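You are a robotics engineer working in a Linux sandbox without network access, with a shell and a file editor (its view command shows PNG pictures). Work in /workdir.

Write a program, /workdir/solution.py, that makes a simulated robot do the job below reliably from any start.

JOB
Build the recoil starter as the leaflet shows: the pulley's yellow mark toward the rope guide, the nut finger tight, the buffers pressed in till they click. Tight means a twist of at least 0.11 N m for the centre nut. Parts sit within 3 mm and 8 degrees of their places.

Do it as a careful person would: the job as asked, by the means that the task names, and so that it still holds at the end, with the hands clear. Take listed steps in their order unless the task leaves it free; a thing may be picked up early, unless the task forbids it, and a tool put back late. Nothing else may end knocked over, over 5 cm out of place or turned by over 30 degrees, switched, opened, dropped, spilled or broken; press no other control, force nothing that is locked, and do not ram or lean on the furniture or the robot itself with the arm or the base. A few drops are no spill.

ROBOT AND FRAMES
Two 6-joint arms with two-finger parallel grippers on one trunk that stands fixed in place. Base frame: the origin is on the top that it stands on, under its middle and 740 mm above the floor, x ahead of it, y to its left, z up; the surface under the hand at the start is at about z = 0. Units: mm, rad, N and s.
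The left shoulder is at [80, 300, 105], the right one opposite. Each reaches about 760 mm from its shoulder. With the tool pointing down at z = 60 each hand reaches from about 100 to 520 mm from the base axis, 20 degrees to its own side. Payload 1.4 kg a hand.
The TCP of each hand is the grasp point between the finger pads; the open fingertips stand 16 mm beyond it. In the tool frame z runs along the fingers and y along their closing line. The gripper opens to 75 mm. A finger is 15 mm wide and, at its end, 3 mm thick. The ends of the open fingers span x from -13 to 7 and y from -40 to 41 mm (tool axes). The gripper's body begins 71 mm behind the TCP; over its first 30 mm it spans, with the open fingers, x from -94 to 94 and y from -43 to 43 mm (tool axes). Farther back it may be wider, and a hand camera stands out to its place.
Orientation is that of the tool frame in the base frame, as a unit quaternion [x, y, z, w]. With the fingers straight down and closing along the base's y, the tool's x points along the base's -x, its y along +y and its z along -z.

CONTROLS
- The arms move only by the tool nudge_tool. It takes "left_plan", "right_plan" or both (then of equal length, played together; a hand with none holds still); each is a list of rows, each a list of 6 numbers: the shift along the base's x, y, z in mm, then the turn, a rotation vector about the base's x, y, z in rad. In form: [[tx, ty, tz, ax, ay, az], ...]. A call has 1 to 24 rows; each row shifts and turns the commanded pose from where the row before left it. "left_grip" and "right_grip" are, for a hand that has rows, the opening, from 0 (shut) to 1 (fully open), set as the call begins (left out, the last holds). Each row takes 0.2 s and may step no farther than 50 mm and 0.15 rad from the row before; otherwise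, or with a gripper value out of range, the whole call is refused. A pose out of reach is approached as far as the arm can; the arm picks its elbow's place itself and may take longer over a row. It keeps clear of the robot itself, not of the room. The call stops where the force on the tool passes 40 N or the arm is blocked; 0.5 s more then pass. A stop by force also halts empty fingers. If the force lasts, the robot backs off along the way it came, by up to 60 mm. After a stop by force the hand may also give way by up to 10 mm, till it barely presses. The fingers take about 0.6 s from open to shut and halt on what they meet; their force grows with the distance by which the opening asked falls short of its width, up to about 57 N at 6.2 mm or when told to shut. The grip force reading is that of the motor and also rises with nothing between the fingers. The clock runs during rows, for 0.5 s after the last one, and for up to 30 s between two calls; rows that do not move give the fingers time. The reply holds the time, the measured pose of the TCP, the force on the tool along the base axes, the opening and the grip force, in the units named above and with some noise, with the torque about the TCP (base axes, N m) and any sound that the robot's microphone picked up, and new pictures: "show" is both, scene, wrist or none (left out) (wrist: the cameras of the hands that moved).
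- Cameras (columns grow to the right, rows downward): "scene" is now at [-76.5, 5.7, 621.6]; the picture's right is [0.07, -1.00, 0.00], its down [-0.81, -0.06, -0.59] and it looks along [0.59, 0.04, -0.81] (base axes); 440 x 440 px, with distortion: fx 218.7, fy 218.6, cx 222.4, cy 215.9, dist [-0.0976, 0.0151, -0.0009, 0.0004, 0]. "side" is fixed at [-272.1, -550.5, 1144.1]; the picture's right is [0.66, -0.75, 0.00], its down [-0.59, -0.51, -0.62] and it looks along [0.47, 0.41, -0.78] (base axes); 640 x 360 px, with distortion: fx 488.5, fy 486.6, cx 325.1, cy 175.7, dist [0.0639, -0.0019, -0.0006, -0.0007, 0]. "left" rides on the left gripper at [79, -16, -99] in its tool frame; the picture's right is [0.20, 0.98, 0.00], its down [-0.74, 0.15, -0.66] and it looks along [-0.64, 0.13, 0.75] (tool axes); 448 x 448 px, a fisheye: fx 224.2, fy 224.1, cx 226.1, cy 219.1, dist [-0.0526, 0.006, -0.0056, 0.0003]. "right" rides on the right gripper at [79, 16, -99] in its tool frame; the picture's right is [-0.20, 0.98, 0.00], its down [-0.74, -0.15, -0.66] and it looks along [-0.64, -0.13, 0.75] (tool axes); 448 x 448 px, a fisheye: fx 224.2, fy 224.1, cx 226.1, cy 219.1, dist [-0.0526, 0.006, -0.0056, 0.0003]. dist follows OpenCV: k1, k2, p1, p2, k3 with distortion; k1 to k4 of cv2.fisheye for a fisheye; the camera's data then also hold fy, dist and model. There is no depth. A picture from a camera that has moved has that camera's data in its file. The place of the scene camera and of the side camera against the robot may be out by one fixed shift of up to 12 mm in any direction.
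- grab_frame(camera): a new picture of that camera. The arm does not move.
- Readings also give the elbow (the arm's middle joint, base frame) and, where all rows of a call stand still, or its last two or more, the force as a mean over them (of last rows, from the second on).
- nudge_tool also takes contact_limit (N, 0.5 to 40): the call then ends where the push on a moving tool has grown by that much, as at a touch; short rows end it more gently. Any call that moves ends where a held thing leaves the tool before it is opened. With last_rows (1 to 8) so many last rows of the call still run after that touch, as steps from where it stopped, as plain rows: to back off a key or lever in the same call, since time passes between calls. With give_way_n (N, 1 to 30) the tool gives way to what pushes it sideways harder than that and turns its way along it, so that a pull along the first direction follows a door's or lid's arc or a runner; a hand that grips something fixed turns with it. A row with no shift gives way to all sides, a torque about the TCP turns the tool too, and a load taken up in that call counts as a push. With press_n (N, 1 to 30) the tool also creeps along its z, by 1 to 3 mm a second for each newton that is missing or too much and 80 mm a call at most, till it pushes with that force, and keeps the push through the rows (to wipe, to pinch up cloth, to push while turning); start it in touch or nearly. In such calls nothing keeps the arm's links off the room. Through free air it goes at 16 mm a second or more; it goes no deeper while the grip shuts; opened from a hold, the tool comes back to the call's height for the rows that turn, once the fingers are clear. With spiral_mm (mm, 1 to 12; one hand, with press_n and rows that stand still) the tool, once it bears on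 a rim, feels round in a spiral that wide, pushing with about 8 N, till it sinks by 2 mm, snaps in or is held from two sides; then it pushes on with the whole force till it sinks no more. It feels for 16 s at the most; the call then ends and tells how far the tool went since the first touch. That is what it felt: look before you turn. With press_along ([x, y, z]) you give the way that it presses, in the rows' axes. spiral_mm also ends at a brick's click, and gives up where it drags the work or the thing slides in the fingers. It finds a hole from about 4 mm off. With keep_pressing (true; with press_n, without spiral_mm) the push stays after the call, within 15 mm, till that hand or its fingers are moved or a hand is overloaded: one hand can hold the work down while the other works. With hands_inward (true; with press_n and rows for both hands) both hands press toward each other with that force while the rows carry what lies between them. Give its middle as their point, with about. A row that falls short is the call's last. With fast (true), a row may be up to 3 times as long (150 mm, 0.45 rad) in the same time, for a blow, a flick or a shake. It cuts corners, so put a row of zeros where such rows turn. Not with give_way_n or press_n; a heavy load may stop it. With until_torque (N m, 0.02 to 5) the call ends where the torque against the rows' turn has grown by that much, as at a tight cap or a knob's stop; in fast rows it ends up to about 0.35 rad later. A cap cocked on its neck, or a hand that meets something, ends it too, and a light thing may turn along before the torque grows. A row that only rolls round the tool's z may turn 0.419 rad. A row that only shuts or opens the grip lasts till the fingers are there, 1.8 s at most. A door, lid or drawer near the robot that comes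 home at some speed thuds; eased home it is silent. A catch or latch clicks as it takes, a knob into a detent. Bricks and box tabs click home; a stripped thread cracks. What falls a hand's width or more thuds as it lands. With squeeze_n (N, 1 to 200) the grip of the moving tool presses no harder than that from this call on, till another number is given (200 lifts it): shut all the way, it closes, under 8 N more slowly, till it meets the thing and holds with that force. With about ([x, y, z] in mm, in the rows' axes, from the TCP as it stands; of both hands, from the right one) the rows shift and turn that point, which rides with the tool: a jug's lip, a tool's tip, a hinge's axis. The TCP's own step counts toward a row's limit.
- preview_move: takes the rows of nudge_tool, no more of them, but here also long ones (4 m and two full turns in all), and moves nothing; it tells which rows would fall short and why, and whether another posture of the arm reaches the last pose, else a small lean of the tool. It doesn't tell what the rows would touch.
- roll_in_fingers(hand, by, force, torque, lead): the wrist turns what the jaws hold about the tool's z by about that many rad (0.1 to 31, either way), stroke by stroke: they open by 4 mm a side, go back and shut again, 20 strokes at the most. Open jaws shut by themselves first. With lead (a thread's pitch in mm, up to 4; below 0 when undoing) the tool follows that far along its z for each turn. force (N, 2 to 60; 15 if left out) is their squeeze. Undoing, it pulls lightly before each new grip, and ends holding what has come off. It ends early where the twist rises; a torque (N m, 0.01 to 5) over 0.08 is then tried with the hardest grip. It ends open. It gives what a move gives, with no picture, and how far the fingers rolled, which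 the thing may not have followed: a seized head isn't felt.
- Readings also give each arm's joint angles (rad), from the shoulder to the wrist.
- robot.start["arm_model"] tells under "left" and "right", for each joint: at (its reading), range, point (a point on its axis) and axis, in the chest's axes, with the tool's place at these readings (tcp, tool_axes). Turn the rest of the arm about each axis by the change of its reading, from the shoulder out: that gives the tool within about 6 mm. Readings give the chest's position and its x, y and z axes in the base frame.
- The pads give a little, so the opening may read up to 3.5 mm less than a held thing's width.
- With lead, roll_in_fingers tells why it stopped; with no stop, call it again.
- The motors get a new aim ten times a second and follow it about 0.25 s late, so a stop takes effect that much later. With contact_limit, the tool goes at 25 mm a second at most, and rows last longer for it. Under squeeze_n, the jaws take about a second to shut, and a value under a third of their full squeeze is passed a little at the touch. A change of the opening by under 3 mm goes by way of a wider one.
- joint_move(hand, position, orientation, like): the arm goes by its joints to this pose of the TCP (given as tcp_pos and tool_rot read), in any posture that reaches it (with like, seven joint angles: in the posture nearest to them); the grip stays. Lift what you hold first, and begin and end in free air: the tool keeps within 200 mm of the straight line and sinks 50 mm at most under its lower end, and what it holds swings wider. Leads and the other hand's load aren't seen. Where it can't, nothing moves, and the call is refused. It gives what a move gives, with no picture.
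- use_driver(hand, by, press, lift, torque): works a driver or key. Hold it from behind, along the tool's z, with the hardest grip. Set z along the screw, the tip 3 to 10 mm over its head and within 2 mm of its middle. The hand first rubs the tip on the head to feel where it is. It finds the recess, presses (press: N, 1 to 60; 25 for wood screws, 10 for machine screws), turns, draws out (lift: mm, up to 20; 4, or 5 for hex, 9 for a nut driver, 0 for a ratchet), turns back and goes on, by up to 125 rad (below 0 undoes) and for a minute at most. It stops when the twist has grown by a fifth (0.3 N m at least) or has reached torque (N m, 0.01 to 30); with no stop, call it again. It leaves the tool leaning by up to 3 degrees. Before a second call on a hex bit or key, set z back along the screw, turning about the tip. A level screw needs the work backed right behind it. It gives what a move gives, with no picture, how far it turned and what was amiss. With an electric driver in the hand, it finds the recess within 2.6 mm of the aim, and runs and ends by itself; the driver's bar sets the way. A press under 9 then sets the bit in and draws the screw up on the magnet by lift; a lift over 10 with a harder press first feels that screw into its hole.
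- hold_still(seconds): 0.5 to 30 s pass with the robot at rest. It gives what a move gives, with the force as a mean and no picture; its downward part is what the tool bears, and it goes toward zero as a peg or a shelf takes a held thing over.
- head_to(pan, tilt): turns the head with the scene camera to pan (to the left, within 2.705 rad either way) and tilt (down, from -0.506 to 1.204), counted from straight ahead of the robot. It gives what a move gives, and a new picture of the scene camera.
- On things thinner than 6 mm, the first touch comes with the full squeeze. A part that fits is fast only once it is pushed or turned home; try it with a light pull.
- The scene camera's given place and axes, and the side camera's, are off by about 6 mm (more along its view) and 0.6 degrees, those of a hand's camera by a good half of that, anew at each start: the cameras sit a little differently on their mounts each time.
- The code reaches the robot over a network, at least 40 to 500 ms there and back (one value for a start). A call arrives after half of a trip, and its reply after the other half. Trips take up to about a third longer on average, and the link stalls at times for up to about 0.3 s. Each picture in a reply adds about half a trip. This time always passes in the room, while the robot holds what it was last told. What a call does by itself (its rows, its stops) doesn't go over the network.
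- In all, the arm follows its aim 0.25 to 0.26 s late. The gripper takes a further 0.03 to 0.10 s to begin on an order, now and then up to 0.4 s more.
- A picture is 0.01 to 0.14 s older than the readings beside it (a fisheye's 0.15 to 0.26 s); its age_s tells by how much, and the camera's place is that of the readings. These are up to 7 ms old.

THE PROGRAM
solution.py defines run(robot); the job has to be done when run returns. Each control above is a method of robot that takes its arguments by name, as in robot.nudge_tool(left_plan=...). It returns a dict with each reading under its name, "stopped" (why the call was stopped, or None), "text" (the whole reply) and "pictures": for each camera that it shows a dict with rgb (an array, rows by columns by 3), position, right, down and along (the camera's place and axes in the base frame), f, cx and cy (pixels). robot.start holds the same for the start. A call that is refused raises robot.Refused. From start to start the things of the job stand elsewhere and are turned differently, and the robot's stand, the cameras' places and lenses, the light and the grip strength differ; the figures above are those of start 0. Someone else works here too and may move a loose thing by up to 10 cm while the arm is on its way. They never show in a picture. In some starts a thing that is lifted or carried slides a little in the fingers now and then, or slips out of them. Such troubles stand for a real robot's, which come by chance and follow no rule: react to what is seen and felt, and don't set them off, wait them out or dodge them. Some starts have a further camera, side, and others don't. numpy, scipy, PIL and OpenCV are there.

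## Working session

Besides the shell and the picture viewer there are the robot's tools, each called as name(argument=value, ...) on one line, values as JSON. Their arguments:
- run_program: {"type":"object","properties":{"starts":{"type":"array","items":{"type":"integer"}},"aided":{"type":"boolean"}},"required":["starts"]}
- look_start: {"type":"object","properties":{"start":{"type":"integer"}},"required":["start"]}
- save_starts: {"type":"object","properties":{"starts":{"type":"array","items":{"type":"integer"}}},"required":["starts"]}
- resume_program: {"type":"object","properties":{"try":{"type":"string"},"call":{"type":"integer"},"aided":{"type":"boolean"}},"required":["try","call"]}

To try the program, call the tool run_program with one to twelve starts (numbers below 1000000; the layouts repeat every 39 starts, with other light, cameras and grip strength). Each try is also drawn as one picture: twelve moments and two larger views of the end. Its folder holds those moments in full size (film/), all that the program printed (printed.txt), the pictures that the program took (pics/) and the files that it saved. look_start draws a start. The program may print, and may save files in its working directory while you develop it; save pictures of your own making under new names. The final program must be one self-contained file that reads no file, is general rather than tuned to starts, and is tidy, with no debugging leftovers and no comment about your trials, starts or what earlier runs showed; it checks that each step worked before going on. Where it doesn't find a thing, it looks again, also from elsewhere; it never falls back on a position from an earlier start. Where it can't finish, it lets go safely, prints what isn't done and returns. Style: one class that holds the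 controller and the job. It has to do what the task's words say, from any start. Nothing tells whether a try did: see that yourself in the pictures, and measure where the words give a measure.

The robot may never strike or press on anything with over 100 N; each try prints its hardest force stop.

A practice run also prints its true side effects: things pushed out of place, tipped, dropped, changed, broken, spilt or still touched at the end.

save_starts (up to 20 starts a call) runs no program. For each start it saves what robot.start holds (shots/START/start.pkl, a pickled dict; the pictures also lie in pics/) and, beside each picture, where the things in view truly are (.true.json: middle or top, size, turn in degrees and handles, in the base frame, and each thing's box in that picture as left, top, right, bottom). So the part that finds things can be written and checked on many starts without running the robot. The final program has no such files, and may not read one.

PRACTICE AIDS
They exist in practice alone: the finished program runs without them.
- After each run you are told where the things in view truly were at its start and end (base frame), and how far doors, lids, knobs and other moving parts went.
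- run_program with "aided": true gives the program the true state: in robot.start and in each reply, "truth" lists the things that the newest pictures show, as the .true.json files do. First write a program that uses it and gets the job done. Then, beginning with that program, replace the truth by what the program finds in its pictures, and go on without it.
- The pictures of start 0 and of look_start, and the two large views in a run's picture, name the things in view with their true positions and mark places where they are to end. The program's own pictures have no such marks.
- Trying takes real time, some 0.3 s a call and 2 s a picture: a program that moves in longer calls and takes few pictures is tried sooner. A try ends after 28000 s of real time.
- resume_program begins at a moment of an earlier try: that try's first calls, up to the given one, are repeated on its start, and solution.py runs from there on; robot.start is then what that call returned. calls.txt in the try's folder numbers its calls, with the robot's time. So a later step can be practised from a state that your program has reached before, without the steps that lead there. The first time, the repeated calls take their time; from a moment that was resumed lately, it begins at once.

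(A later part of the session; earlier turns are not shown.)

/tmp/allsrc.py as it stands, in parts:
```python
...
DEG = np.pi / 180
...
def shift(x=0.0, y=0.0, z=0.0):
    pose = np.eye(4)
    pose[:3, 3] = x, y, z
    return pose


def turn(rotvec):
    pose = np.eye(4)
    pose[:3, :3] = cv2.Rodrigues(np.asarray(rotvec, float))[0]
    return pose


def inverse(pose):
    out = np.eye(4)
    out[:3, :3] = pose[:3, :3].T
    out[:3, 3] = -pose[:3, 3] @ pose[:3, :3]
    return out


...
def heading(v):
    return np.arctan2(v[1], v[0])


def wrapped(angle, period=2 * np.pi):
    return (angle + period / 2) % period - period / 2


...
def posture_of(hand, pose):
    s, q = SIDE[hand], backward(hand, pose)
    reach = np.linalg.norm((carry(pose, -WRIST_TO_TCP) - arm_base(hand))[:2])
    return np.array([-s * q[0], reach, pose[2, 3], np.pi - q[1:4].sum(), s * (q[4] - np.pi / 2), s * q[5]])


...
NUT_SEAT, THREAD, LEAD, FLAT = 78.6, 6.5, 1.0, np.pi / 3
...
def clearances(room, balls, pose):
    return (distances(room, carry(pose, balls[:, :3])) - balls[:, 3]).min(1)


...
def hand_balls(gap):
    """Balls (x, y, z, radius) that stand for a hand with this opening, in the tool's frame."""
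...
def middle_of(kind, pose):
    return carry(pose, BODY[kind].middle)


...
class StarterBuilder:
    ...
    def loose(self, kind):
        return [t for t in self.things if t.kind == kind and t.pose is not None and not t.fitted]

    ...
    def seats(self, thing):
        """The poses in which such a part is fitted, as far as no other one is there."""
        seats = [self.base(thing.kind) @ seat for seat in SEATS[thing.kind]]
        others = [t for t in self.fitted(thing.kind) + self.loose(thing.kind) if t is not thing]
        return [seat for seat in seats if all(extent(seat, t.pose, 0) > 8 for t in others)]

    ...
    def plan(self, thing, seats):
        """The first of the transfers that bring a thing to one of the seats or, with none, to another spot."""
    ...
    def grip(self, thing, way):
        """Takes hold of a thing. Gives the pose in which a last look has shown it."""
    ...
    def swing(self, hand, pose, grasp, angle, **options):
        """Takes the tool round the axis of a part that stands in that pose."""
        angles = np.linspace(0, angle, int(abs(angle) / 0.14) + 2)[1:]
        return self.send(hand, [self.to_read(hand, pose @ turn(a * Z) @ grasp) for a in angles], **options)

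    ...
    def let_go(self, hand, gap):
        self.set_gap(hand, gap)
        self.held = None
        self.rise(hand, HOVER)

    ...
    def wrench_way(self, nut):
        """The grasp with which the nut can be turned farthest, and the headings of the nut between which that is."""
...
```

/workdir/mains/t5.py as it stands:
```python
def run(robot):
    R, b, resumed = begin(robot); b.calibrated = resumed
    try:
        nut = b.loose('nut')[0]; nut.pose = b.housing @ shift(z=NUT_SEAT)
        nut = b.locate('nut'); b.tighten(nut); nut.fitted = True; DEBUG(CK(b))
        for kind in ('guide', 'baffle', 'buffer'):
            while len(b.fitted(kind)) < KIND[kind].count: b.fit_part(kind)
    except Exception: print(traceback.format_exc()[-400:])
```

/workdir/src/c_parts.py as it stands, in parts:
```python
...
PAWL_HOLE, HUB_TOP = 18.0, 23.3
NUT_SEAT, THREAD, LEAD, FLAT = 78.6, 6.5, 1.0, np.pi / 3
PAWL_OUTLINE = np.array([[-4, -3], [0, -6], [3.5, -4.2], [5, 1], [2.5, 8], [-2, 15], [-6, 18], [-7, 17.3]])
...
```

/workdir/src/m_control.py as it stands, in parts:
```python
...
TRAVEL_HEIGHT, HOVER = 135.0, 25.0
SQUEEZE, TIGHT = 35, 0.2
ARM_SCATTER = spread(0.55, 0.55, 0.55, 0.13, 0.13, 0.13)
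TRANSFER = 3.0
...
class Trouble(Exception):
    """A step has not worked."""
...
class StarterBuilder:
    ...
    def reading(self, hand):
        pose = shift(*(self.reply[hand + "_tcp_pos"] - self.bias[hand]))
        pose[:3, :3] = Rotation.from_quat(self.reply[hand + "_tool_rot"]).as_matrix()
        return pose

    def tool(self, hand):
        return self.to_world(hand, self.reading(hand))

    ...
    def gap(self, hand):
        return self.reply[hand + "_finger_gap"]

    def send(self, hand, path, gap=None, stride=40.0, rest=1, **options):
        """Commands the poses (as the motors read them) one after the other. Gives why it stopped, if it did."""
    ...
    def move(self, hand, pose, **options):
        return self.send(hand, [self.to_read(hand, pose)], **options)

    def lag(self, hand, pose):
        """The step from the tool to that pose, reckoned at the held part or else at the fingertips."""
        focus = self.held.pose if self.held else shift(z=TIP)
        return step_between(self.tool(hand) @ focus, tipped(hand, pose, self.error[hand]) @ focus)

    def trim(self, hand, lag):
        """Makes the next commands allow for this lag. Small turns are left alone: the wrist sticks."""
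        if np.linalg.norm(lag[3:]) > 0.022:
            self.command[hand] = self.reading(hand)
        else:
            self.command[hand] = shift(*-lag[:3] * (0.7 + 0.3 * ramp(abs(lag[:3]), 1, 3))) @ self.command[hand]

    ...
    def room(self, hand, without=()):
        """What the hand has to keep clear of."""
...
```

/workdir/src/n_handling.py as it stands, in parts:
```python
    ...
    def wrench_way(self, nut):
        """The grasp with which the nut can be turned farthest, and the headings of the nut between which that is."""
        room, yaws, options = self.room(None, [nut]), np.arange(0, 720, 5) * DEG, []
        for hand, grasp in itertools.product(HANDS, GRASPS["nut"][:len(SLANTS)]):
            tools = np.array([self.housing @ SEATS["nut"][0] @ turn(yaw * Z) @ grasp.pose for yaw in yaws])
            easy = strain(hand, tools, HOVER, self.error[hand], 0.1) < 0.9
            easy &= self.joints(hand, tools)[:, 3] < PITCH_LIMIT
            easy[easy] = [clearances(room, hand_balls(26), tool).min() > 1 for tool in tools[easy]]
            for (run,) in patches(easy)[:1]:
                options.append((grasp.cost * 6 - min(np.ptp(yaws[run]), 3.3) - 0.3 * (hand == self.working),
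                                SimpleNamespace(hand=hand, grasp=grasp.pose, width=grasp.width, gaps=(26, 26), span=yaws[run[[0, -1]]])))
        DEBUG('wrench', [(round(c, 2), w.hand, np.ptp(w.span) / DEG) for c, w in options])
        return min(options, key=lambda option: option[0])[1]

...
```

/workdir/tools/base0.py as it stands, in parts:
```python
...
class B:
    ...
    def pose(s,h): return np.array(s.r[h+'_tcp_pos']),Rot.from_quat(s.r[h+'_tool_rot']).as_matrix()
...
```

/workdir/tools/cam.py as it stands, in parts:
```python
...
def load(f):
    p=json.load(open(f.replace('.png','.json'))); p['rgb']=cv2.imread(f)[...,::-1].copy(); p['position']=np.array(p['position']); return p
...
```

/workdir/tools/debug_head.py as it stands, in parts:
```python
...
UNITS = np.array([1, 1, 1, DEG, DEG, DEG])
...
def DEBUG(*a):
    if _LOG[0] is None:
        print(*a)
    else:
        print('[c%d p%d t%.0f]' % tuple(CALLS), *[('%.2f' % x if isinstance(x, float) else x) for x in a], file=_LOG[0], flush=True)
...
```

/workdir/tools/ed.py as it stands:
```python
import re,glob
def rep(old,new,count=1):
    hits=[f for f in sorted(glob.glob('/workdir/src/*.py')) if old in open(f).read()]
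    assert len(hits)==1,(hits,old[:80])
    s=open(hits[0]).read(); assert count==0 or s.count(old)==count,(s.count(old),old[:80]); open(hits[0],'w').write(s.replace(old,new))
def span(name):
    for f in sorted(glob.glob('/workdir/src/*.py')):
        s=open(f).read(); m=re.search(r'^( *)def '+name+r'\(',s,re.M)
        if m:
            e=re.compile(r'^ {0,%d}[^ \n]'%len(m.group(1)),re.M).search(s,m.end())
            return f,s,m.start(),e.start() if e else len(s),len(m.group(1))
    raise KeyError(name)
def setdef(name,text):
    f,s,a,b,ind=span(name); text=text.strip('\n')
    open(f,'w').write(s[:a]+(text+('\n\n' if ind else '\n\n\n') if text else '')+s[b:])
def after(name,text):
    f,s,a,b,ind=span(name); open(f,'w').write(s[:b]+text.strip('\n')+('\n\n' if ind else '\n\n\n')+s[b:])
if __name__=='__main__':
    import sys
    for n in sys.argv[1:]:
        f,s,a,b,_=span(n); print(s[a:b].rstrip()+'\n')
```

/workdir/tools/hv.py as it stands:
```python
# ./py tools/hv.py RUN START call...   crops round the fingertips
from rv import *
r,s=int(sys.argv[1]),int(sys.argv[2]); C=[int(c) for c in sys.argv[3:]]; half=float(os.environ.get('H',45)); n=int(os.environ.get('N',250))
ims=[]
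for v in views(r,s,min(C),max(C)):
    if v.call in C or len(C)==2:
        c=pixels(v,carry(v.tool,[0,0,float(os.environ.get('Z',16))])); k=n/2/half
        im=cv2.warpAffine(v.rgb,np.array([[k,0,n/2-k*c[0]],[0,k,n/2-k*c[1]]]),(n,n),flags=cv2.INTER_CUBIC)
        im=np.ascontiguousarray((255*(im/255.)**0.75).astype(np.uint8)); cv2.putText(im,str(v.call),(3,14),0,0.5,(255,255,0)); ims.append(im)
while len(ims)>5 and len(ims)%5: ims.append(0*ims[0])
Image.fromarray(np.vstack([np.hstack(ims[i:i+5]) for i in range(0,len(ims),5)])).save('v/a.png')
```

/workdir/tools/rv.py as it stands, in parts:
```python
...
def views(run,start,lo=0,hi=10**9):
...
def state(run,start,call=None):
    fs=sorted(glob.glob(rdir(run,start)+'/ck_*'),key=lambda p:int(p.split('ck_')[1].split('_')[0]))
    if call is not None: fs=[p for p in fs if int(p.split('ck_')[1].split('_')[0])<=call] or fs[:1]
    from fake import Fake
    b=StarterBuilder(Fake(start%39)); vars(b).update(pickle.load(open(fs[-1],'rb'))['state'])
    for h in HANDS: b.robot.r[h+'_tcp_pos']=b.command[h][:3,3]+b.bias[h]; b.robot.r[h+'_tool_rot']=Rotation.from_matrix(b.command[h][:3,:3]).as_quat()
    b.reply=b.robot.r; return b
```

```bash
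cd /workdir; W=120 ./lg 29 0 | grep -v '] pulley\|lower\|CK' | head -70; grep -i 'sound\|click\|crack' runs/029_start0/raw.txt | head -3
```

```text
[c682] resumed 1292.80
[c690] located nut 0.56 [353.58 36. 85.25] tilt 2.07 [([340,40,85],6,0)]
[c690] wrench [((0.4),'left',(20.000000000000004)),((-0.3),'left',(15.000000000000009)),((-2.04),'left',(115.00000000000
[c692] hover 0.67 86 [ 1.23 0.79 0.01 0.03 -0.01 -1.56]
[c696] gripped 12.80 33.00 [ 0.19 -0.51 -1.11 0.4 -0.43 -0.28]
[c712] 20 None gap 13.10 56.90 [0.02 0.02 0.03] [ 0.02 1. 0.68 -0.15 -0.49 0.08] 172.00
[c716] 35 None gap 13.10 57.00 [0.04 0.01 0.03] [ 0.32 1.35 0.46 0.06 -0.22 -0.07] 157.00
[c720] 45 None gap 13.10 57.20 [-0.01 0. 0.02] [ 0.81 1.74 0.36 0.02 -0.2 -0.1 ] 147.00
[c724] 50 None gap 13.10 57.20 [-0.02 -0.04 0.04] [ 0.63 1.31 0.28 0.01 -0.18 -0.13] 142.00
[c728] 53 None gap 13.10 57.70 [ 0. -0.01 0.04] [ 0.56 1.23 0.24 -0.07 -0.17 -0.49] 139.00
[c732] 56 None gap 13.10 57.60 [-0.06 0.03 0.02] [ 0.75 1.55 0.3 -0.05 -0.33 -0.49] 136.00
[c736] 59 None gap 13.10 56.40 [-0.01 0.01 0.05] [ 0.94 1.76 0.34 -0.05 -0.31 -0.36] 133.00
[c740] 62 None gap 13.10 56.50 [-0.04 0. 0.06] [ 1.28 2.08 0.51 -0.05 -0.18 -0.52] 130.00
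[c744] 65 None gap 13.10 57.20 [-0.02 0.05 0.1 ] [ 1.61 2.11 0.49 -0.19 -0.2 -0.57] 128.00
[c748] 68 None gap 13.10 56.30 [-0.04 -0.04 0.08] [ 1.22 2.15 0.39 -0.09 -0.1 -0.48] 125.00
[c752] 71 None gap 13.10 57.60 [-0.03 0. 0.1 ] [ 1.1 1.77 0.41 -0.06 -0.14 -0.86] 122.00
[c756] 74 None gap 13.10 56.70 [0.01 0.03 0.15] [ 1.2 1.81 0.35 0.06 -0.04 -0.62] 119.00
[c760] 77 None gap 13.10 58.00 [-0.01 0.01 0.14] [ 1.46 1.8 0.38 0.11 -0.09 -0.92] 116.00
[c764] 80 None gap 13.20 56.90 [-0.1 -0.06 0.18] [ 1.34 1.6 0.4 -0.01 -0.09 -0.92] 113.00
[c768] 83 None gap 13.20 57.20 [-0.01 -0.03 0.19] [ 1.41 1.53 0.3 -0.04 -0.23 -1.29] 111.00
[c772] 86 None gap 13.20 57.70 [0.04 0.03 0.25] [ 1.59 1.69 0.31 0.1 -0.19 -1.44] 108.00
[c776] 89 None gap 13.20 57.30 [0.1 0.04 0.29] [ 1.89 1.81 0.32 0.18 -0.08 -1.58] 105.00
[c780] 92 None gap 13.20 57.20 [0.08 0.05 0.3 ] [ 2. 1.7 0.4 0.09 -0.07 -1.48] 103.00
[c784] 95 None gap 13.20 57.50 [-0.01 0.06 0.33] [ 2. 1.57 0.46 0.09 -0.04 -1.68] 100.00
[c788] 98 None gap 13.20 57.10 [-0.12 -0.02 0.36] [ 1.68 1.13 0.43 0.16 -0.11 -1.93] 97.00
[c792] 101 None gap 13.20 56.80 [0.13 0.05 0.36] [ 1.99 1.3 0.45 0.11 -0.01 -2.3 ] 95.00
[c796] 104 None gap 13.20 57.20 [0.11 0.14 0.43] [ 1.91 1.12 0.44 0.29 0. -2.21] 92.00
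[c800] 107 None gap 13.30 56.10 [0.22 0.04 0.46] [ 2.05 1.14 0.42 0.23 -0.28 -2.31] 90.00
[c804] 110 None gap 13.30 57.20 [-0.09 -0.05 0.5 ] [ 2.1 1.07 0.3 0.25 -0.27 -2.44] 88.00
```

```bash
cd /workdir; cat > /tmp/e.py <<'E'
from ed import *
setdef('tighten','''
    def twisting(self, hand):
        """The mean torque against a clockwise turn."""
        readings = []
        for _ in range(3):
            self.send(hand, [])
            readings.append(self.reply[hand + "_torque"][2])
        return np.mean(readings)

    def tighten(self, nut):
        """Runs the nut down its thread, stroke by stroke, and inches on from where it binds till it is tight."""
        way = self.wrench_way(nut)
        hand, (end, start) = way.hand, way.span
        flats = heading(nut.pose[:, 0]) - heading(self.housing[:, 0])
        yaw, height = start - (start - flats) % FLAT, min(middle_of("nut", nut.pose)[2] - 6 - NUT_SEAT, THREAD)
        nut.pose = self.housing @ shift(z=NUT_SEAT + max(height, 0)) @ turn(yaw * Z)
        axis = shift(*(self.grip(nut, way) - nut.pose)[:2, 3]) @ self.housing
        frictions, binding = [], False

        def standing(press=0.0):
            return axis @ shift(z=NUT_SEAT + max(height, 0) - press) @ turn(yaw * Z)

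        while height > -0.5 * THREAD:
            if yaw - end < INCH:
                self.move(hand, standing() @ way.grasp, gap=way.gaps[0], rest=2)
                back = (start - yaw) // FLAT * FLAT
                self.swing(hand, standing(), way.grasp, back)
                yaw += back
                self.trim(hand, self.lag(hand, standing() @ way.grasp))
                self.move(hand, standing() @ way.grasp, gap=0, rest=5)
            if self.gap(hand) < 10:
                raise Trouble("the fingers have lost the nut")
            stopped = self.swing(hand, standing(3), way.grasp, -INCH if binding else end - yaw, squeeze_n=200, until_torque=TIGHT)
            now = heading((inverse(axis) @ self.tool(hand) @ inverse(way.grasp))[:, 0])
            turned = wrapped(now - (yaw + end) / 2) + (end - yaw) / 2 if stopped else -INCH if binding else end - yaw
            yaw, height = yaw + turned, height + LEAD * min(turned, -0.3) / (2 * np.pi)
            torque = self.twisting(hand) if binding else self.reply[hand + "_torque"][2]
            twist = torque - np.median(frictions or [0.04])
            DEBUG('stroke', stopped, turned / DEG, height, 'gap', self.gap(hand), twist, self.reply[hand + '_wrist_force'], self.lag(hand, standing() @ way.grasp) / UNITS)
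            if binding and twist > TIGHT:
                self.command[hand] = self.reading(hand)
                self.move(hand, self.tool(hand) @ turn(-1.5 * DEG * Z))
                self.let_go(hand, way.gaps[1])
                nut.pose = standing()
                return
            if not (binding or stopped):
                frictions.append(torque)
            binding = bool(stopped) or twist > 0.3 * TIGHT
        raise Trouble("the nut does not get tight")
''')
rep('''SQUEEZE, TIGHT = 35, 0.2
''','''SQUEEZE, TIGHT, INCH = 35, 0.2, 4 * DEG
''')
rep("        DEBUG('wrench', [(round(c, 2), w.hand, np.ptp(w.span) / DEG) for c, w in options])\n","        DEBUG('wrench', sorted((round(float(c), 2), w.hand, int(np.ptp(w.span) / DEG)) for c, w in options)[:2])\n")
rep("grasp.cost * 6 - min(np.ptp(yaws[run]), 3.3) - 0.3","grasp.cost * 5 - min((np.ptp(yaws[run]) - INCH) // FLAT, 3) - 0.3")
rep("THREAD, LEAD, FLAT = 78.6, 6.5,","THREAD, LEAD, FLAT = 78.8, 6.2,")
E
./py /tmp/e.py; CK="26:0:682" ./build mains/t5.py
```

```text
1844 solution.py
```

resume_program(try="026_start0", call=682, aided=true)

```text
start 0: the program ran to its end; ended at 1581 s after 261 calls; force stops 0; side effects: recoil nut is still touched; picture: runs/030_start0/film.png
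truly, at the start (base frame, mm): spring cassette middle [176.0, 130.0, 6.0], turned -106.0 degrees; spring cover disc middle [292.0, 203.0, 19.0], turned -60.0 degrees; rope pulley middle [407.0, 304.0, 13.0], turned 180.0 degrees; pawl middle [208.0, 5.0, 4.0], turned -99.0 degrees; pawl middle [173.0, -7.0, 4.0], turned 96.0 degrees; friction bush middle [490.0, 20.0, 5.0], turned 124.0 degrees; pawl retainer middle [290.0, 344.0, 6.0], turned 61.0 degrees; rope guide middle [432.0, 173.0, 9.0], turned -143.0 degrees; air baffle middle [439.0, -154.0, 8.0], turned -81.0 degrees; centre nut middle [380.0, -323.0, 6.0], turned -130.0 degrees; corner buffer middle [443.0, 36.0, 11.0], turned 110.0 degrees; corner buffer middle [359.0, -116.0, 9.0], turned -29.0 degrees; corner buffer middle [508.0, 82.0, 11.0], turned 66.0 degrees; corner buffer middle [433.0, -21.0, 11.0], turned 104.0 degrees; shim board middle [292.0, 203.0, 9.0], turned -60.0 degrees; starter parts board middle [249.0, -227.0, 12.0], turned -95.0 degrees
truly, at the end (base frame, mm): rope pulley middle [340.0, 40.0, 48.0], turned -90.0 degrees; pawl middle [333.0, 57.0, 58.0], turned 93.0 degrees; pawl retainer middle [341.0, 40.0, 73.0], turned -92.0 degrees; rope guide middle [432.0, 173.0, 9.0], turned -143.0 degrees; air baffle middle [439.0, -154.0, 8.0], turned -81.0 degrees; centre nut middle [340.0, 40.0, 85.0], turned 91.0 degrees; corner buffer middle [359.0, -116.0, 9.0], turned -29.0 degrees; corner buffer middle [508.0, 82.0, 11.0], turned 66.0 degrees; corner buffer middle [433.0, -21.0, 11.0], turned 104.0 degrees; cylinder barrel middle [255.0, -428.0, 30.0], turned -90.0 degrees; shim board middle [292.0, 203.0, 9.0], turned -60.0 degrees; new piston middle [250.0, -520.0,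 18.0], turned -90.0 degrees; pin rest middle [245.0, -592.0, 6.0], turned -90.0 degrees; starter parts board middle [249.0, -227.0, 12.0], turned -95.0 degrees; cylinder head middle [345.0, -515.0, 11.0], turned -90.0 degrees; starter leaflet middle [639.0, 40.0, 133.0], turned -90.0 degrees
Traceback (most recent call last):
  File "solution.py", line 1840, in run
    nut = b.locate('nut'); b.tighten(nut); nut.fitted = True; DEBUG(CK(b))
                           ~~~~~~~~~^^^^^
  File "solution.py", line 1756, in tighten
    raise Trouble("the nut does not get tight")
<run_path>.Trouble: the nut does not get tight
```

```bash
cd /workdir; W=200 ./lg 30 0 | grep -v '] pulley\|lower\|CK' | sed 's/; the commanded pose is now the measured one//' | head -70; grep -i 'sound\|click\|crack' runs/030_start0/raw.txt | head
```

```text
[c682] resumed 1292.80
[c690] located nut 0.55 [353.58 35.8 85.19] tilt 2.06 [([340,40,85],6,0)]
[c690] wrench [(-1.42,'left',144),(-1.12,'right',124)]
[c692] hover 0.59 87 [ 0.7 1.37 -0.01 0.01 0.01 -0.99]
[c698] gripped 13.30 34.50 [ 0.14 -0.41 0.88 0.22 -0.45 -0.19]
[c699] stroke None -96.18 0.12 gap 12.70 -0.03 [0.6,-1.1,1.3] [ 0.58 0.68 -0.9 0.07 0.48 -0.05]
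[c703] stroke None -120.00 -0.22 gap 13.00 0.03 [-1.6,-0.2,0.6] [ 1.11 1.53 -0.26 0.22 0.44 -0.05]
[c707] stroke stopped in row 6 (left hand): the torque grew by the amount asked -36.32 -0.32 gap 13.00 -0.04 [0.7,-0.2,0.2] [-1.21 1.73 -0.44 -0.04 0.32 0. 
[c711] stroke stopped in row 2 (left hand): the torque grew by the amount asked -1.65 -0.36 gap 13.00 -0.05 [-0.6,-0.4,-0.2] [-1.08 1.83 -0.35 0.26 0.26 -0.
[c715] stroke stopped in row 2 (left hand): the torque grew by the amount asked -1.63 -0.41 gap 13.00 -0.02 [-0.2,0.6,0.1] [-1.03 1.86 -0.38 0.33 0.16 -0. ]
[c719] stroke stopped in row 2 (left hand): the torque grew by the amount asked -1.49 -0.46 gap 13.00 -0.03 [0.2,-0.1,-0.3] [-1.1 1.9 -0.35 0.45 0.13 -0. ]
[c723] stroke stopped in row 2 (left hand): the torque grew by the amount asked -1.63 -0.51 gap 13.00 -0.03 [-0.1,-0.2,-0.8] [-0.93 1.93 -0.27 0.51 0.03 -0.
[c727] stroke stopped in row 2 (left hand): the torque grew by the amount asked -0.90 -0.55 gap 13.00 -0.04 [0,0.2,0.6] [-1.02 2.25 -0.44 0.65 0.09 0.13]
[c731] stroke stopped in row 2 (left hand): the torque grew by the amount asked -1.13 -0.60 gap 13.10 -0.04 [-0.5,0.2,-0.2] [-1.13 2.13 -0.49 0.69 0.18 -0. 
[c735] stroke stopped in row 2 (left hand): the torque grew by the amount asked -1.06 -0.65 gap 13.10 -0.04 [-1.3,0,-1.4] [-1.05 2.24 -0.41 0.83 0. 0.11]
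[c739] stroke stopped in row 2 (left hand): the torque grew by the amount asked -0.70 -0.70 gap 13.00 -0.04 [0.6,0.3,0.2] [-0.66 2.69 -0.44 0.77 0.2 -0. ]
[c743] stroke stopped in row 2 (left hand): the torque grew by the amount asked -0.98 -0.75 gap 13.10 -0.06 [-0.5,-0.4,-0.3] [-1.02 2.33 -0.41 0.72 0.07 -0.
[c747] stroke stopped in row 2 (left hand): the torque grew by the amount asked -0.91 -0.79 gap 13.10 -0.04 [0.7,-0.9,0.4] [-0.67 2.61 -0.42 0.75 0.03 -0. ]
[c751] stroke stopped in row 2 (left hand): the torque grew by the amount asked -0.64 -0.84 gap 13.10 -0.05 [-0.4,0.4,-0.2] [-0.86 2.4 -0.49 0.95 0.03 0.03]
[c755] stroke stopped in row 2 (left hand): the torque grew by the amount asked -0.85 -0.89 gap 13.10 -0.04 [0.5,-0.3,-0.5] [-0.81 2.4 -0.41 0.72 -0.05 -0. 
[c759] stroke stopped in row 2 (left hand): the torque grew by the amount asked -0.55 -0.94 gap 13.10 -0.03 [-0.4,-0.2,0.9] [-0.8 2.47 -0.46 0.85 -0.03 -0. 
[c763] stroke stopped in row 2 (left hand): the torque grew by the amount asked -0.69 -0.98 gap 13.10 -0.01 [-0.2,0.4,-0.1] [-0.68 2.55 -0.4 0.94 0.03 0.1 ]
[c767] stroke stopped in row 2 (left hand): the torque grew by the amount asked -0.80 -1.03 gap 13.10 0.00 [0.4,-0.3,-0.1] [-0.25 3.01 -0.42 0.9 0.13 0.17]
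[c771] stroke stopped in row 2 (left hand): the torque grew by the amount asked -0.82 -1.08 gap 13.10 -0.04 [0,0.9,0.1] [-0.64 2.56 -0.43 0.96 0.06 0. ]
[c775] stroke stopped in row 2 (left hand): the torque grew by the amount asked -0.49 -1.13 gap 13.10 0.02 [0.1,0.1,-0.2] [-0.68 2.57 -0.37 0.87 -0.08 0.15]
[c779] stroke stopped in row 2 (left hand): the torque grew by the amount asked -0.88 -1.18 gap 13.10 0.03 [0.3,-1,-0.3] [-0.56 2.64 -0.42 1.31 -0.04 0.13]
[c783] stroke stopped in row 2 (left hand): the torque grew by the amount asked -0.72 -1.22 gap 13.10 0.04 [0.4,-0.1,0.1] [-0.01 3.24 -0.55 1.07 -0.01 -0.01
[c787] stroke stopped in row 2 (left hand): the torque grew by the amount asked -0.33 -1.27 gap 13.10 -0.01 [-0.1,0,-0.1] [-0.5 2.69 -0.08 1.28 -0.18 -0.01]
[c791] stroke stopped in row 2 (left hand): the torque grew by the amount asked -0.50 -1.32 gap 13.10 0.01 [-0.9,0.4,0.6] [-0.5 2.7 -0.08 1.21 -0.09 -0.01]
[c795] stroke stopped in row 2 (left hand): the torque grew by the amount asked -0.48 -1.37 gap 13.10 -0.02 [-0.8,-0.1,-0.1] [-0.45 2.76 -0.09 1.28 -0.18 0.
[c799] stroke stopped in row 2 (left hand): the torque grew by the amount asked -0.61 -1.41 gap 13.10 0.02 [0.1,-0.5,0.7] [-0.32 2.84 -0.11 1.04 -0.16 -0. ]
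[c803] stroke stopped in row 2 (left hand): the torque grew by the amount asked -0.30 -1.46 gap 13.10 0.02 [0.4,0,1] [-0.39 2.68 -0.12 1.15 -0.29 0. ]
[c807] stroke stopped in row 2 (left hand): the torque grew by the amount asked -0.51 -1.51 gap 13.10 0.01 [0.3,-1.5,0.4] [-0.36 2.68 -0.08 1.03 -0.3 -0. ]
[c811] stroke stopped in row 2 (left hand): the torque grew by the amount asked -0.27 -1.56 gap 13.10 0.03 [0.5,0,-1.1] [-0.46 2.61 -0.1 1.09 -0.3 -0.01]
[c815] stroke stopped in row 2 (left hand): the torque grew by the amount asked -0.43 -1.61 gap 13.10 0.06 [-0.6,0.5,0.5] [-0.42 2.64 -0.09 1.09 -0.36 -0.01
[c819] stroke stopped in row 2 (left hand): the torque grew by the amount asked -0.23 -1.65 gap 13.10 0.02 [0,-0.6,1.3] [-0.25 2.64 -0.12 1.04 -0.58 0. ]
[c823] stroke stopped in row 2 (left hand): the torque grew by the amount asked -0.40 -1.70 gap 13.10 0.02 [0.1,0,0.1] [-0.37 2.69 -0.18 1.14 -0.44 0.02]
[c827] stroke stopped in row 2 (left hand): the torque grew by the amount asked -0.27 -1.75 gap 13.10 0.07 [-0.7,-1.4,0.6] [-0.38 2.6 -0.18 1.1 -0.39 -0.01]
[c831] stroke stopped in row 2 (left hand): the torque grew by the amount asked -0.14 -1.80 gap 13.10 0.05 [-0.6,0.1,-0.3] [-0.21 2.7 -0.12 1.07 -0.59 0.14]
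[c835] stroke stopped in row 2 (left hand): the torque grew by the amount asked -0.49 -1.84 gap 13.10 0.03 [-0.1,0,0.1] [ 0.43 3.24 -0.3 0.99 -0.52 0.1 ]
[c839] stroke stopped in row 2 (left hand): the torque grew by the amount asked -0.25 -1.89 gap 13.10 0.02 [-0.7,-0.4,-0.1] [-0.13 2.54 -0.36 1.02 -0.38 -0.
[c843] stroke stopped in row 2 (left hand): the torque grew by the amount asked -0.11 -1.94 gap 13.10 0.05 [1.1,0.6,0.7] [ 0.12 2.69 -0.25 0.8 -0.52 -0.02]
[c847] stroke stopped in row 2 (left hand): the torque grew by the amount asked -0.43 -1.99 gap 13.10 0.08 [0.4,0.4,0.3] [-0.07 2.55 -0.3 0.95 -0.53 -0. ]
[c851] stroke stopped in row 2 (left hand): the torque grew by the amount asked -0.24 -2.03 gap 13.10 0.05 [-0.3,0.3,-0.1] [ 0.01 2.68 -0.33 0.96 -0.39 -0. 
[c855] stroke stopped in row 2 (left hand): the torque grew by the amount asked 0.14 -2.08 gap 13.10 0.05 [0.2,-0.8,0.7] [ 0.06 2.65 -0.25 0.86 -0.58 0.16]
[c859] stroke stopped in row 2 (left hand): the torque grew by the amount asked -0.42 -2.13 gap 13.10 0.07 [-0.2,0.5,-0.5] [ 0.36 2.9 -0.31 0.98 -0.49 -0. ]
[c863] stroke stopped in row 2 (left hand): the torque grew by the amount asked -0.03 -2.18 gap 13.10 0.05 [-0.2,-0.8,0.1] [-0.01 2.52 -0.31 1.11 -0.67 0.02
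[c867] stroke stopped in row 2 (left hand): the torque grew by the amount asked -0.41 -2.23 gap 13.10 0.02 [-0.2,-0.3,0.7] [ 0.52 3.05 -0.3 1.06 -0.62 -0.05
[c871] stroke stopped in row 2 (left hand): the torque grew by the amount asked -0.11 -2.27 gap 13.10 0.06 [0.1,-0.9,1.2] [ 0.42 3.05 -0.3 1.05 -0.58 -0.01]
[c875] stroke stopped in row 2 (left hand): the torque grew by the amount asked 0.11 -2.32 gap 13.10 0.04 [0.2,-0.2,-0.1] [-0.04 2.55 -0.36 1.12 -0.49 -0.01
[c879] stroke stopped in row 2 (left hand): the torque grew by the amount asked -0.35 -2.37 gap 13.10 0.04 [0.7,0,-0.4] [ 0.49 3.08 -0.34 1.06 -0.44 -0.01]
[c883] stroke stopped in row 2 (left hand): the torque grew by the amount asked -0.29 -2.42 gap 13.10 0.07 [0,-0.6,0.5] [ 0.03 2.56 -0.29 1.02 -0.63 -0. ]
[c887] stroke stopped in row 2 (left hand): the torque grew by the amount asked -0.32 -2.46 gap 13.10 0.07 [-0.9,0.4,0.4] [ 0.22 2.82 -0.35 1.14 -0.51 -0.01
[c891] stroke stopped in row 2 (left hand): the torque grew by the amount asked 0.05 -2.51 gap 13.10 0.07 [0,0.1,-0.4] [ 0.22 2.82 -0.35 1.14 -0.51 0.05]
[c895] stroke stopped in row 2 (left hand): the torque grew by the amount asked -0.15 -2.56 gap 13.10 0.09 [0,0.3,0.3] [-0.1 2.51 -0.35 1.12 -0.49 -0.01]
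[c899] stroke stopped in row 2 (left hand): the torque grew by the amount asked -0.25 -2.61 gap 13.10 0.06 [-1,0.2,-0.3] [ 0.14 2.61 -0.31 1.03 -0.55 0. ]
[c903] stroke stopped in row 2 (left hand): the torque grew by the amount asked -0.09 -2.66 gap 13.10 0.06 [-0.4,-0.8,-0.1] [ 0.17 2.7 -0.36 0.96 -0.63 0.02
[c907] stroke stopped in row 2 (left hand): the torque grew by the amount asked -0.20 -2.70 gap 13.10 0.07 [-0.5,-0.8,0.9] [ 0.5 2.94 -0.38 1.02 -0.63 0.09]
[c911] stroke stopped in row 2 (left hand): the torque grew by the amount asked 0.17 -2.75 gap 13.10 0.04 [-0.4,-1.1,0.3] [ 0.09 2.49 -0.33 0.89 -0.69 0.15]
[c915] stroke stopped in row 2 (left hand): the torque grew by the amount asked -0.42 -2.80 gap 13.10 0.08 [-0.9,0.8,-0.1] [ 0.42 2.83 -0.34 0.93 -0.68 0.09
[c919] stroke stopped in row 2 (left hand): the torque grew by the amount asked 0.01 -2.85 gap 13.10 0.04 [-0.4,-0.2,-0.5] [ 0.18 2.54 -0.29 1.01 -0.59 -0.0
[c923] stroke stopped in row 2 (left hand): the torque grew by the amount asked -0.25 -2.89 gap 13.10 0.05 [0,-0.8,-0.1] [ 0.39 2.75 -0.38 0.97 -0.55 -0. ]
[c927] stroke stopped in row 2 (left hand): the torque grew by the amount asked -0.12 -2.94 gap 13.10 0.06 [0.1,-0.1,0.3] [ 0.01 2.45 -0.36 0.99 -0.68 0. ]
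[c931] stroke stopped in row 2 (left hand): the torque grew by the amount asked -0.01 -2.99 gap 13.10 0.07 [-0.2,-0.2,-0.1] [ 0.19 2.58 -0.4 1.03 -0.54 0.14
[c935] stroke stopped in row 2 (left hand): the torque grew by the amount asked -0.21 -3.04 gap 13.10 0.10 [0.5,-0.2,0.4] [ 0.43 2.78 -0.36 0.97 -0.61 0.08]
[c939] stroke stopped in row 2 (left hand): the torque grew by the amount asked -0.09 -3.09 gap 13.10 0.06 [0,-0.1,1.3] [ 0.11 2.57 -0.26 0.97 -0.61 -0. ]
[c943] stroke stopped in row 2 (left hand): the torque grew by the amount asked -0.09 -3.13 gap 13.10 0.04 [0.3,-0.4,-0.5] [ 0.08 2.48 -0.3 1. -0.5 -0. ]
```

```bash
cd /workdir; cat > /tmp/e.py <<'E'
from ed import *
rep('''            stopped = self.swing(hand, standing(3), way.grasp, -INCH if binding else end - yaw, squeeze_n=200, until_torque=TIGHT)
            now = heading((inverse(axis) @ self.tool(hand) @ inverse(way.grasp))[:, 0])
            turned = wrapped(now - (yaw + end) / 2) + (end - yaw) / 2 if stopped else -INCH if binding else end - yaw
''','''            turned, guard = (-INCH, {}) if binding else (end - yaw, {"until_torque": TIGHT})
            stopped = self.swing(hand, standing(3), way.grasp, turned, squeeze_n=200, **guard)
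            if stopped:
                now = heading((inverse(axis) @ self.tool(hand) @ inverse(way.grasp))[:, 0])
                turned = wrapped(now - yaw - turned / 2) + turned / 2
''')
rep('''                self.command[hand] = self.reading(hand)
                self.move(hand, self.tool(hand) @ turn(-1.5 * DEG * Z))
''','''                self.move(hand, self.tool(hand))
''')
E
./py /tmp/e.py; CK="26:0:682" ./build mains/t5.py; sed -i "s/s\/array\/\/g;/s\/array\/\/g; s\/; the commanded pose is now the measured one\/\/; s\/stopped in row [0-9]* ([a-z]* hand): the\/STOP\/;/" lg
```

```text
1845 solution.py
```

resume_program(try="026_start0", call=682, aided=true)

```text
start 0: the program ran to its end; ended at 1607 s after 178 calls; force stops 0; side effects: none; picture: runs/031_start0/film.png
truly, at the start (base frame, mm): spring cassette middle [176.0, 130.0, 6.0], turned -106.0 degrees; spring cover disc middle [292.0, 203.0, 19.0], turned -60.0 degrees; rope pulley middle [407.0, 304.0, 13.0], turned 180.0 degrees; pawl middle [208.0, 5.0, 4.0], turned -99.0 degrees; pawl middle [173.0, -7.0, 4.0], turned 96.0 degrees; friction bush middle [490.0, 20.0, 5.0], turned 124.0 degrees; pawl retainer middle [290.0, 344.0, 6.0], turned 61.0 degrees; rope guide middle [432.0, 173.0, 9.0], turned -143.0 degrees; air baffle middle [439.0, -154.0, 8.0], turned -81.0 degrees; centre nut middle [380.0, -323.0, 6.0], turned -130.0 degrees; corner buffer middle [443.0, 36.0, 11.0], turned 110.0 degrees; corner buffer middle [359.0, -116.0, 9.0], turned -29.0 degrees; corner buffer middle [508.0, 82.0, 11.0], turned 66.0 degrees; corner buffer middle [433.0, -21.0, 11.0], turned 104.0 degrees; shim board middle [292.0, 203.0, 9.0], turned -60.0 degrees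; starter parts board middle [249.0, -227.0, 12.0], turned -95.0 degrees
truly, at the end (base frame, mm): rope pulley middle [340.0, 40.0, 48.0], turned -90.0 degrees; pawl retainer middle [341.0, 40.0, 73.0], turned -91.0 degrees; rope guide middle [276.0, 40.0, 43.0], turned 90.0 degrees; air baffle middle [339.0, 40.0, 60.0], turned -90.0 degrees; centre nut middle [340.0, 40.0, 85.0], turned 102.0 degrees; corner buffer middle [443.0, 36.0, 11.0], turned 110.0 degrees; corner buffer middle [354.0, -113.0, 10.0], turned -28.0 degrees; corner buffer middle [288.0, 92.0, 56.0], turned 38.0 degrees; corner buffer middle [433.0, -21.0, 11.0], turned 104.0 degrees; starter leaflet middle [639.0, 40.0, 133.0], turned -90.0 degrees; cylinder barrel middle [255.0, -428.0, 30.0], turned -90.0 degrees; new piston middle [250.0, -520.0, 18.0], turned -90.0 degrees; shim board middle [292.0, 203.0, 9.0], turned -60.0 degrees; pin rest middle [245.0, -592.0, 6.0], turned -90.0 degrees; starter parts board middle [249.0, -227.0, 12.0], turned -95.0 degrees; cylinder head middle [345.0, -515.0, 11.0], turned -90.0 degrees
on.py", line 1781, in fit_part
    self.grip(thing, way)
    ~~~~~~~~~^^^^^^^^^^^^
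  File "solution.py", line 1592, in grip
    self.travel(hand, shift(z=HOVER) @ thing.pose @ way.grasp, way.gaps[0])
    ~~~~~~~~~~~^^^^^^^^^^^^^^^^^^^^^^^^^^^^^^^^^^^^^^^^^^^^^^^^^^^^^^^^^^^^
  File "solution.py", line 1199, in travel
    raise NoWay("there is no clear way")
<run_path>.NoWay: there is no clear way
```

```bash
cd /workdir; W=150 ./lg 31 0 | grep -v '] pulley\|lower\|CK\|hover' | head -48; grep -i 'sound\|click\|crack' runs/031_start0/raw.txt | head -5
```

```text
[c682] resumed 1292.80
[c690] located nut 0.58 [353.38 35.83 85.34] tilt 2.69 [([340,40,85],6,0)]
[c690] wrench [(-1.42,'left',144),(-1.12,'right',124)]
[c698] gripped 13.30 32.80 [-0.09 0.12 -0.75 0.19 -0.45 -0.5 ]
[c699] stroke None -93.55 0.28 gap 13.20 -0.01 [-0.7,-0.4,-0.2] [0.6 1.14 0.66 0.22 0.49 0.11]
[c703] stroke None -120.00 -0.05 gap 12.90 -0.03 [-1.5,1.1,1.4] [0.91 1.35 0.77 0.22 0.49 0.11]
[c707] stroke STOP torque grew by the amount asked -35.98 -0.15 gap 13.10 -0.07 [0.6,1,-0.4] [-0.47 1.12 0.27 -0.04 0.05 0. ]
[c711] stroke None -4.00 -0.20 gap 13.10 0.10 [-0.6,0.2,1.5] [-0.53 0.96 0.56 0.1 0.01 -1.18]
[c715] stroke None -4.00 -0.25 gap 13.20 0.12 [-0.8,-0.3,0.1] [-0.47 0.91 0.58 0.4 0.07 -1.28]
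[c719] stroke None -4.00 -0.29 gap 13.20 0.18 [-0.6,0.3,2.3] [-0.25 1.17 0.57 0.31 0.02 -1.41]
[c723] stroke None -4.00 -0.34 gap 13.20 0.20 [-1.2,0.5,-0.8] [-0.33 0.99 0.28 0.16 -0.03 -1.82]
[c727] stroke None -4.00 -0.39 gap 13.20 0.24 [-0.5,-0.3,1.3] [-0.09 1.27 0.33 0.27 -0.02 -2.1 ]
[c735] located guide 0.55 [447.19 169.18 8.41] tilt 0.21 [([432,173,9],-143,0)]
[c735] plan guide 3.35 [('l',0,'b',2,[0,0,50],27),('l',1,'s',2,[0,0,-37],27)]
[c742] gripped 14.30 33.70 [ 0.39 -0.04 0.61 -0.01 0.08 -0.05]
[c745] in hand 0.41 95 [-0.8 0.26 -0.36 0.01 0.7 0.24] gap 14.30
[c751] insert guide 0.00 0.00 15.49
[c757] insert guide 1.30 0.00 15.07
[c759] in hand 0.36 95 [-0.22 0.08 -0.1 -0.02 -0.17 -0.01] gap 14.30
[c766] insert guide -0.65 1.13 15.20
[c776] insert guide -0.65 -1.13 -2.70
[c783] located guide 0.46 [289.44 36.83 42.96] tilt 0.16 [([276,40,43],90,0)]
[c783] misfit guide [-0.37 0.28 -0.04 -0.06 -0.15 0.08]
[c790] located baffle 0.69 [ 450.59 -158.05 7.23] tilt 0.10 [([439,-154,8],-81,0)]
[c790] plan baffle 3.36 [('r',0,'b',26,[0,0,-62],16.1),('r',1,'s',26,[0,0,-105],16.1)]
[c796] gripped 2.90 34.70 [-0.7 -0.12 -1.12 0.25 0.22 0.24]
[c799] in hand 0.65 362 [-3.24 -0.54 -0.57 -0.22 0.08 3.75] gap 2.90
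[c811] insert baffle 0.00 0.00 0.02
[c821] located baffle 0.61 [352.78 35.61 59.12] tilt 0.13 [([339,40,60],-90,0)]
[c821] misfit baffle [-1.06 -0.39 -0.38 -0.13 0.04 -0.07]
[c825] located buffer 0.84 [524.61 76.61 11.01] tilt 3.35 [([443,36,11],110,0),([354,-113,10],-28,90),([508,82,11],66,0),([433,-21,11],104,0)]
[c825] plan buffer 3.47 [('l',0,'b',2,[3,0,108],31),('l',3,'s',2,[0,0,93],31)]
[c833] gripped 17.70 33.10 [ 0.53 0.02 -1.48 0.11 -0.26 0.1 ]
[c836] in hand 0.50 69 [ 0.22 -0.02 0.14 -0.22 -0.31 0.08] gap 17.70
[c849] insert buffer 0.00 0.00 -0.88
[c856] located buffer 0.89 [301.36 88.32 55.53] tilt 0.20 [([443,36,11],110,0),([354,-113,10],-28,90),([288,92,56],38,0),([433,-21,11],104,0)]
[c856] misfit buffer [-0.91 -0.15 0.03 -0.2 -0.03 -0.88]
[c860] located buffer 0.60 [457.68 31.13 10.28] tilt 0.02 [([443,36,11],110,0),([354,-113,10],-28,90),([288,92,56],38,0),([433,-21,11],104,0)]
[c860] plan buffer 3.63 [('l',0,'b',1,[1,-12,95],31),('l',3,'s',1,[2,12,-102],31)]
```

```bash
cd /workdir; W=150 ./lg 31 0 837 | grep lower | head; cut -d: -f1 runs/031_start0/raw.txt | grep -v '^#' | sort | uniq -c | sort -n | head -12; ./py tools/hv.py 31 0 745 759 799 836 854
```

```text
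[c843] lower 6.99 [ 1.09 -0.75 10.19 -0.17 -0.01 -0.04] [-0.5,0.3,0.7] None
[c844] lower 4.19 [ 0.38 -0.41 7.96 -0.07 0.05 -0.04] [-1.5,-0.3,1.4] None
[c845] lower 1.96 [-0.13 0.34 5.22 -0.03 0.2 -0.04] [-0.7,0.6,0.2] None
[c846] lower -0.78 [ 0.27 -0.15 2.91 -0.32 0.03 -0.05] [0.6,-0.3,0.4] None
[c847] lower -3.09 [-0.31 0.06 0.41 -0.32 0.03 -0.05] [0.4,0.1,1.8] None
[c848] lower -5.00 [-0.41 -0.2 0.18 -0.17 -0.01 -0.2 ] [0.4,1.3,2.8] None
[c849] lower -8.82 [-0.37 -0.24 -0.88 -0.27 -0.06 -0.05] [1.3,0.6,4.3] None
      1 heard
      1 stopped in row 6 (left hand)
     24 taken
     27 left_mean force
     27 right_mean force
     29 right joints allow a turn about the tool's z of
    125 left joints allow a turn about the tool's z of
    154 chest axes
    154 chest position
    154 head pan, tilt
    154 left_elbow
    154 left_finger_gap
```

View /workdir/v/a.png

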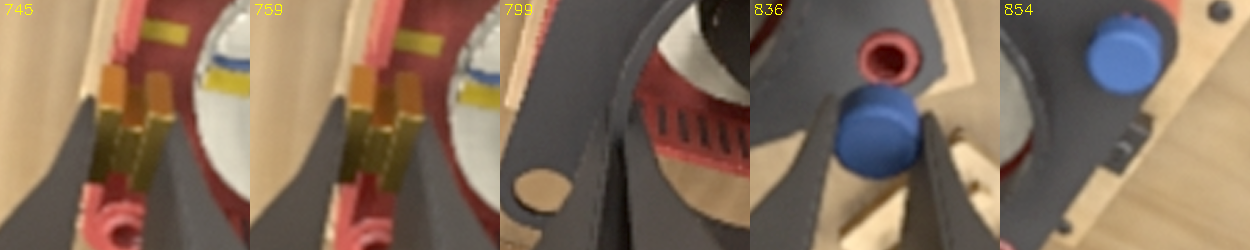

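```bash
cd /workdir; grep -n '^#\|heard' runs/031_start0/raw.txt | grep -B2 -A1 heard; ./py -c "
import pickle; print(list(pickle.load(open('shots/0/start.pkl','rb'))))"; cat > /tmp/f.py <<'E'
from rv import *
b=state(31,0); V=views(31,0,860,860); h='left'
print(V[0].hand, posture_of(V[0].hand,V[0].tool))
t=[t for t in b.loose('buffer') if abs(t.pose[1,3]-31)<5][0]
w=b.plan(t,b.seats(t)); goal=shift(z=25)@t.pose@w.grasp
print(clearances(b.room(None),hand_balls(75),goal).min(), clearances(b.room(None),hand_balls(31),goal).min())
E
./py /tmp/f.py
```

```text
3429:# 848 nudge_tool {'left_plan': ([0.11, -0.03, -1.91, 0.0, -0.0, -0.0], 2)}
3452:# 849 nudge_tool {'left_plan': ([-0.04, -0.02, -3.82, 0.0, -0.0, -0.0], 2)}
3474:heard: snap
3476:# 850 nudge_tool {'left_plan': ([0.1, 0.05, 8.94, -0.0, 0.0, 0.0], 3)}
['stopped', 'text', 'time_s', 'left_tcp_pos', 'left_tool_rot', 'left_wrist_force', 'left_torque', 'left_finger_gap', 'left_grip_force', 'left_joint angles', 'left_elbow', 'right_tcp_pos', 'right_tool_rot', 'right_wrist_force', 'right_torque', 'right_finger_gap', 'right_grip_force', 'right_joint angles', 'right_elbow', 'chest position', 'chest axes', 'head pan, tilt', 'pictures', 'arm_model']
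left [ -0.53 481.25  92.58   0.19  -0.     0.9 ]
plan buffer 3.5707009965702983 [('l', 0, 'b', 2, [7, 1, 56], 31), ('l', 3, 's', 2, [0, 0, -107], 31)]
8.743394568468457 16.818203725823807
```

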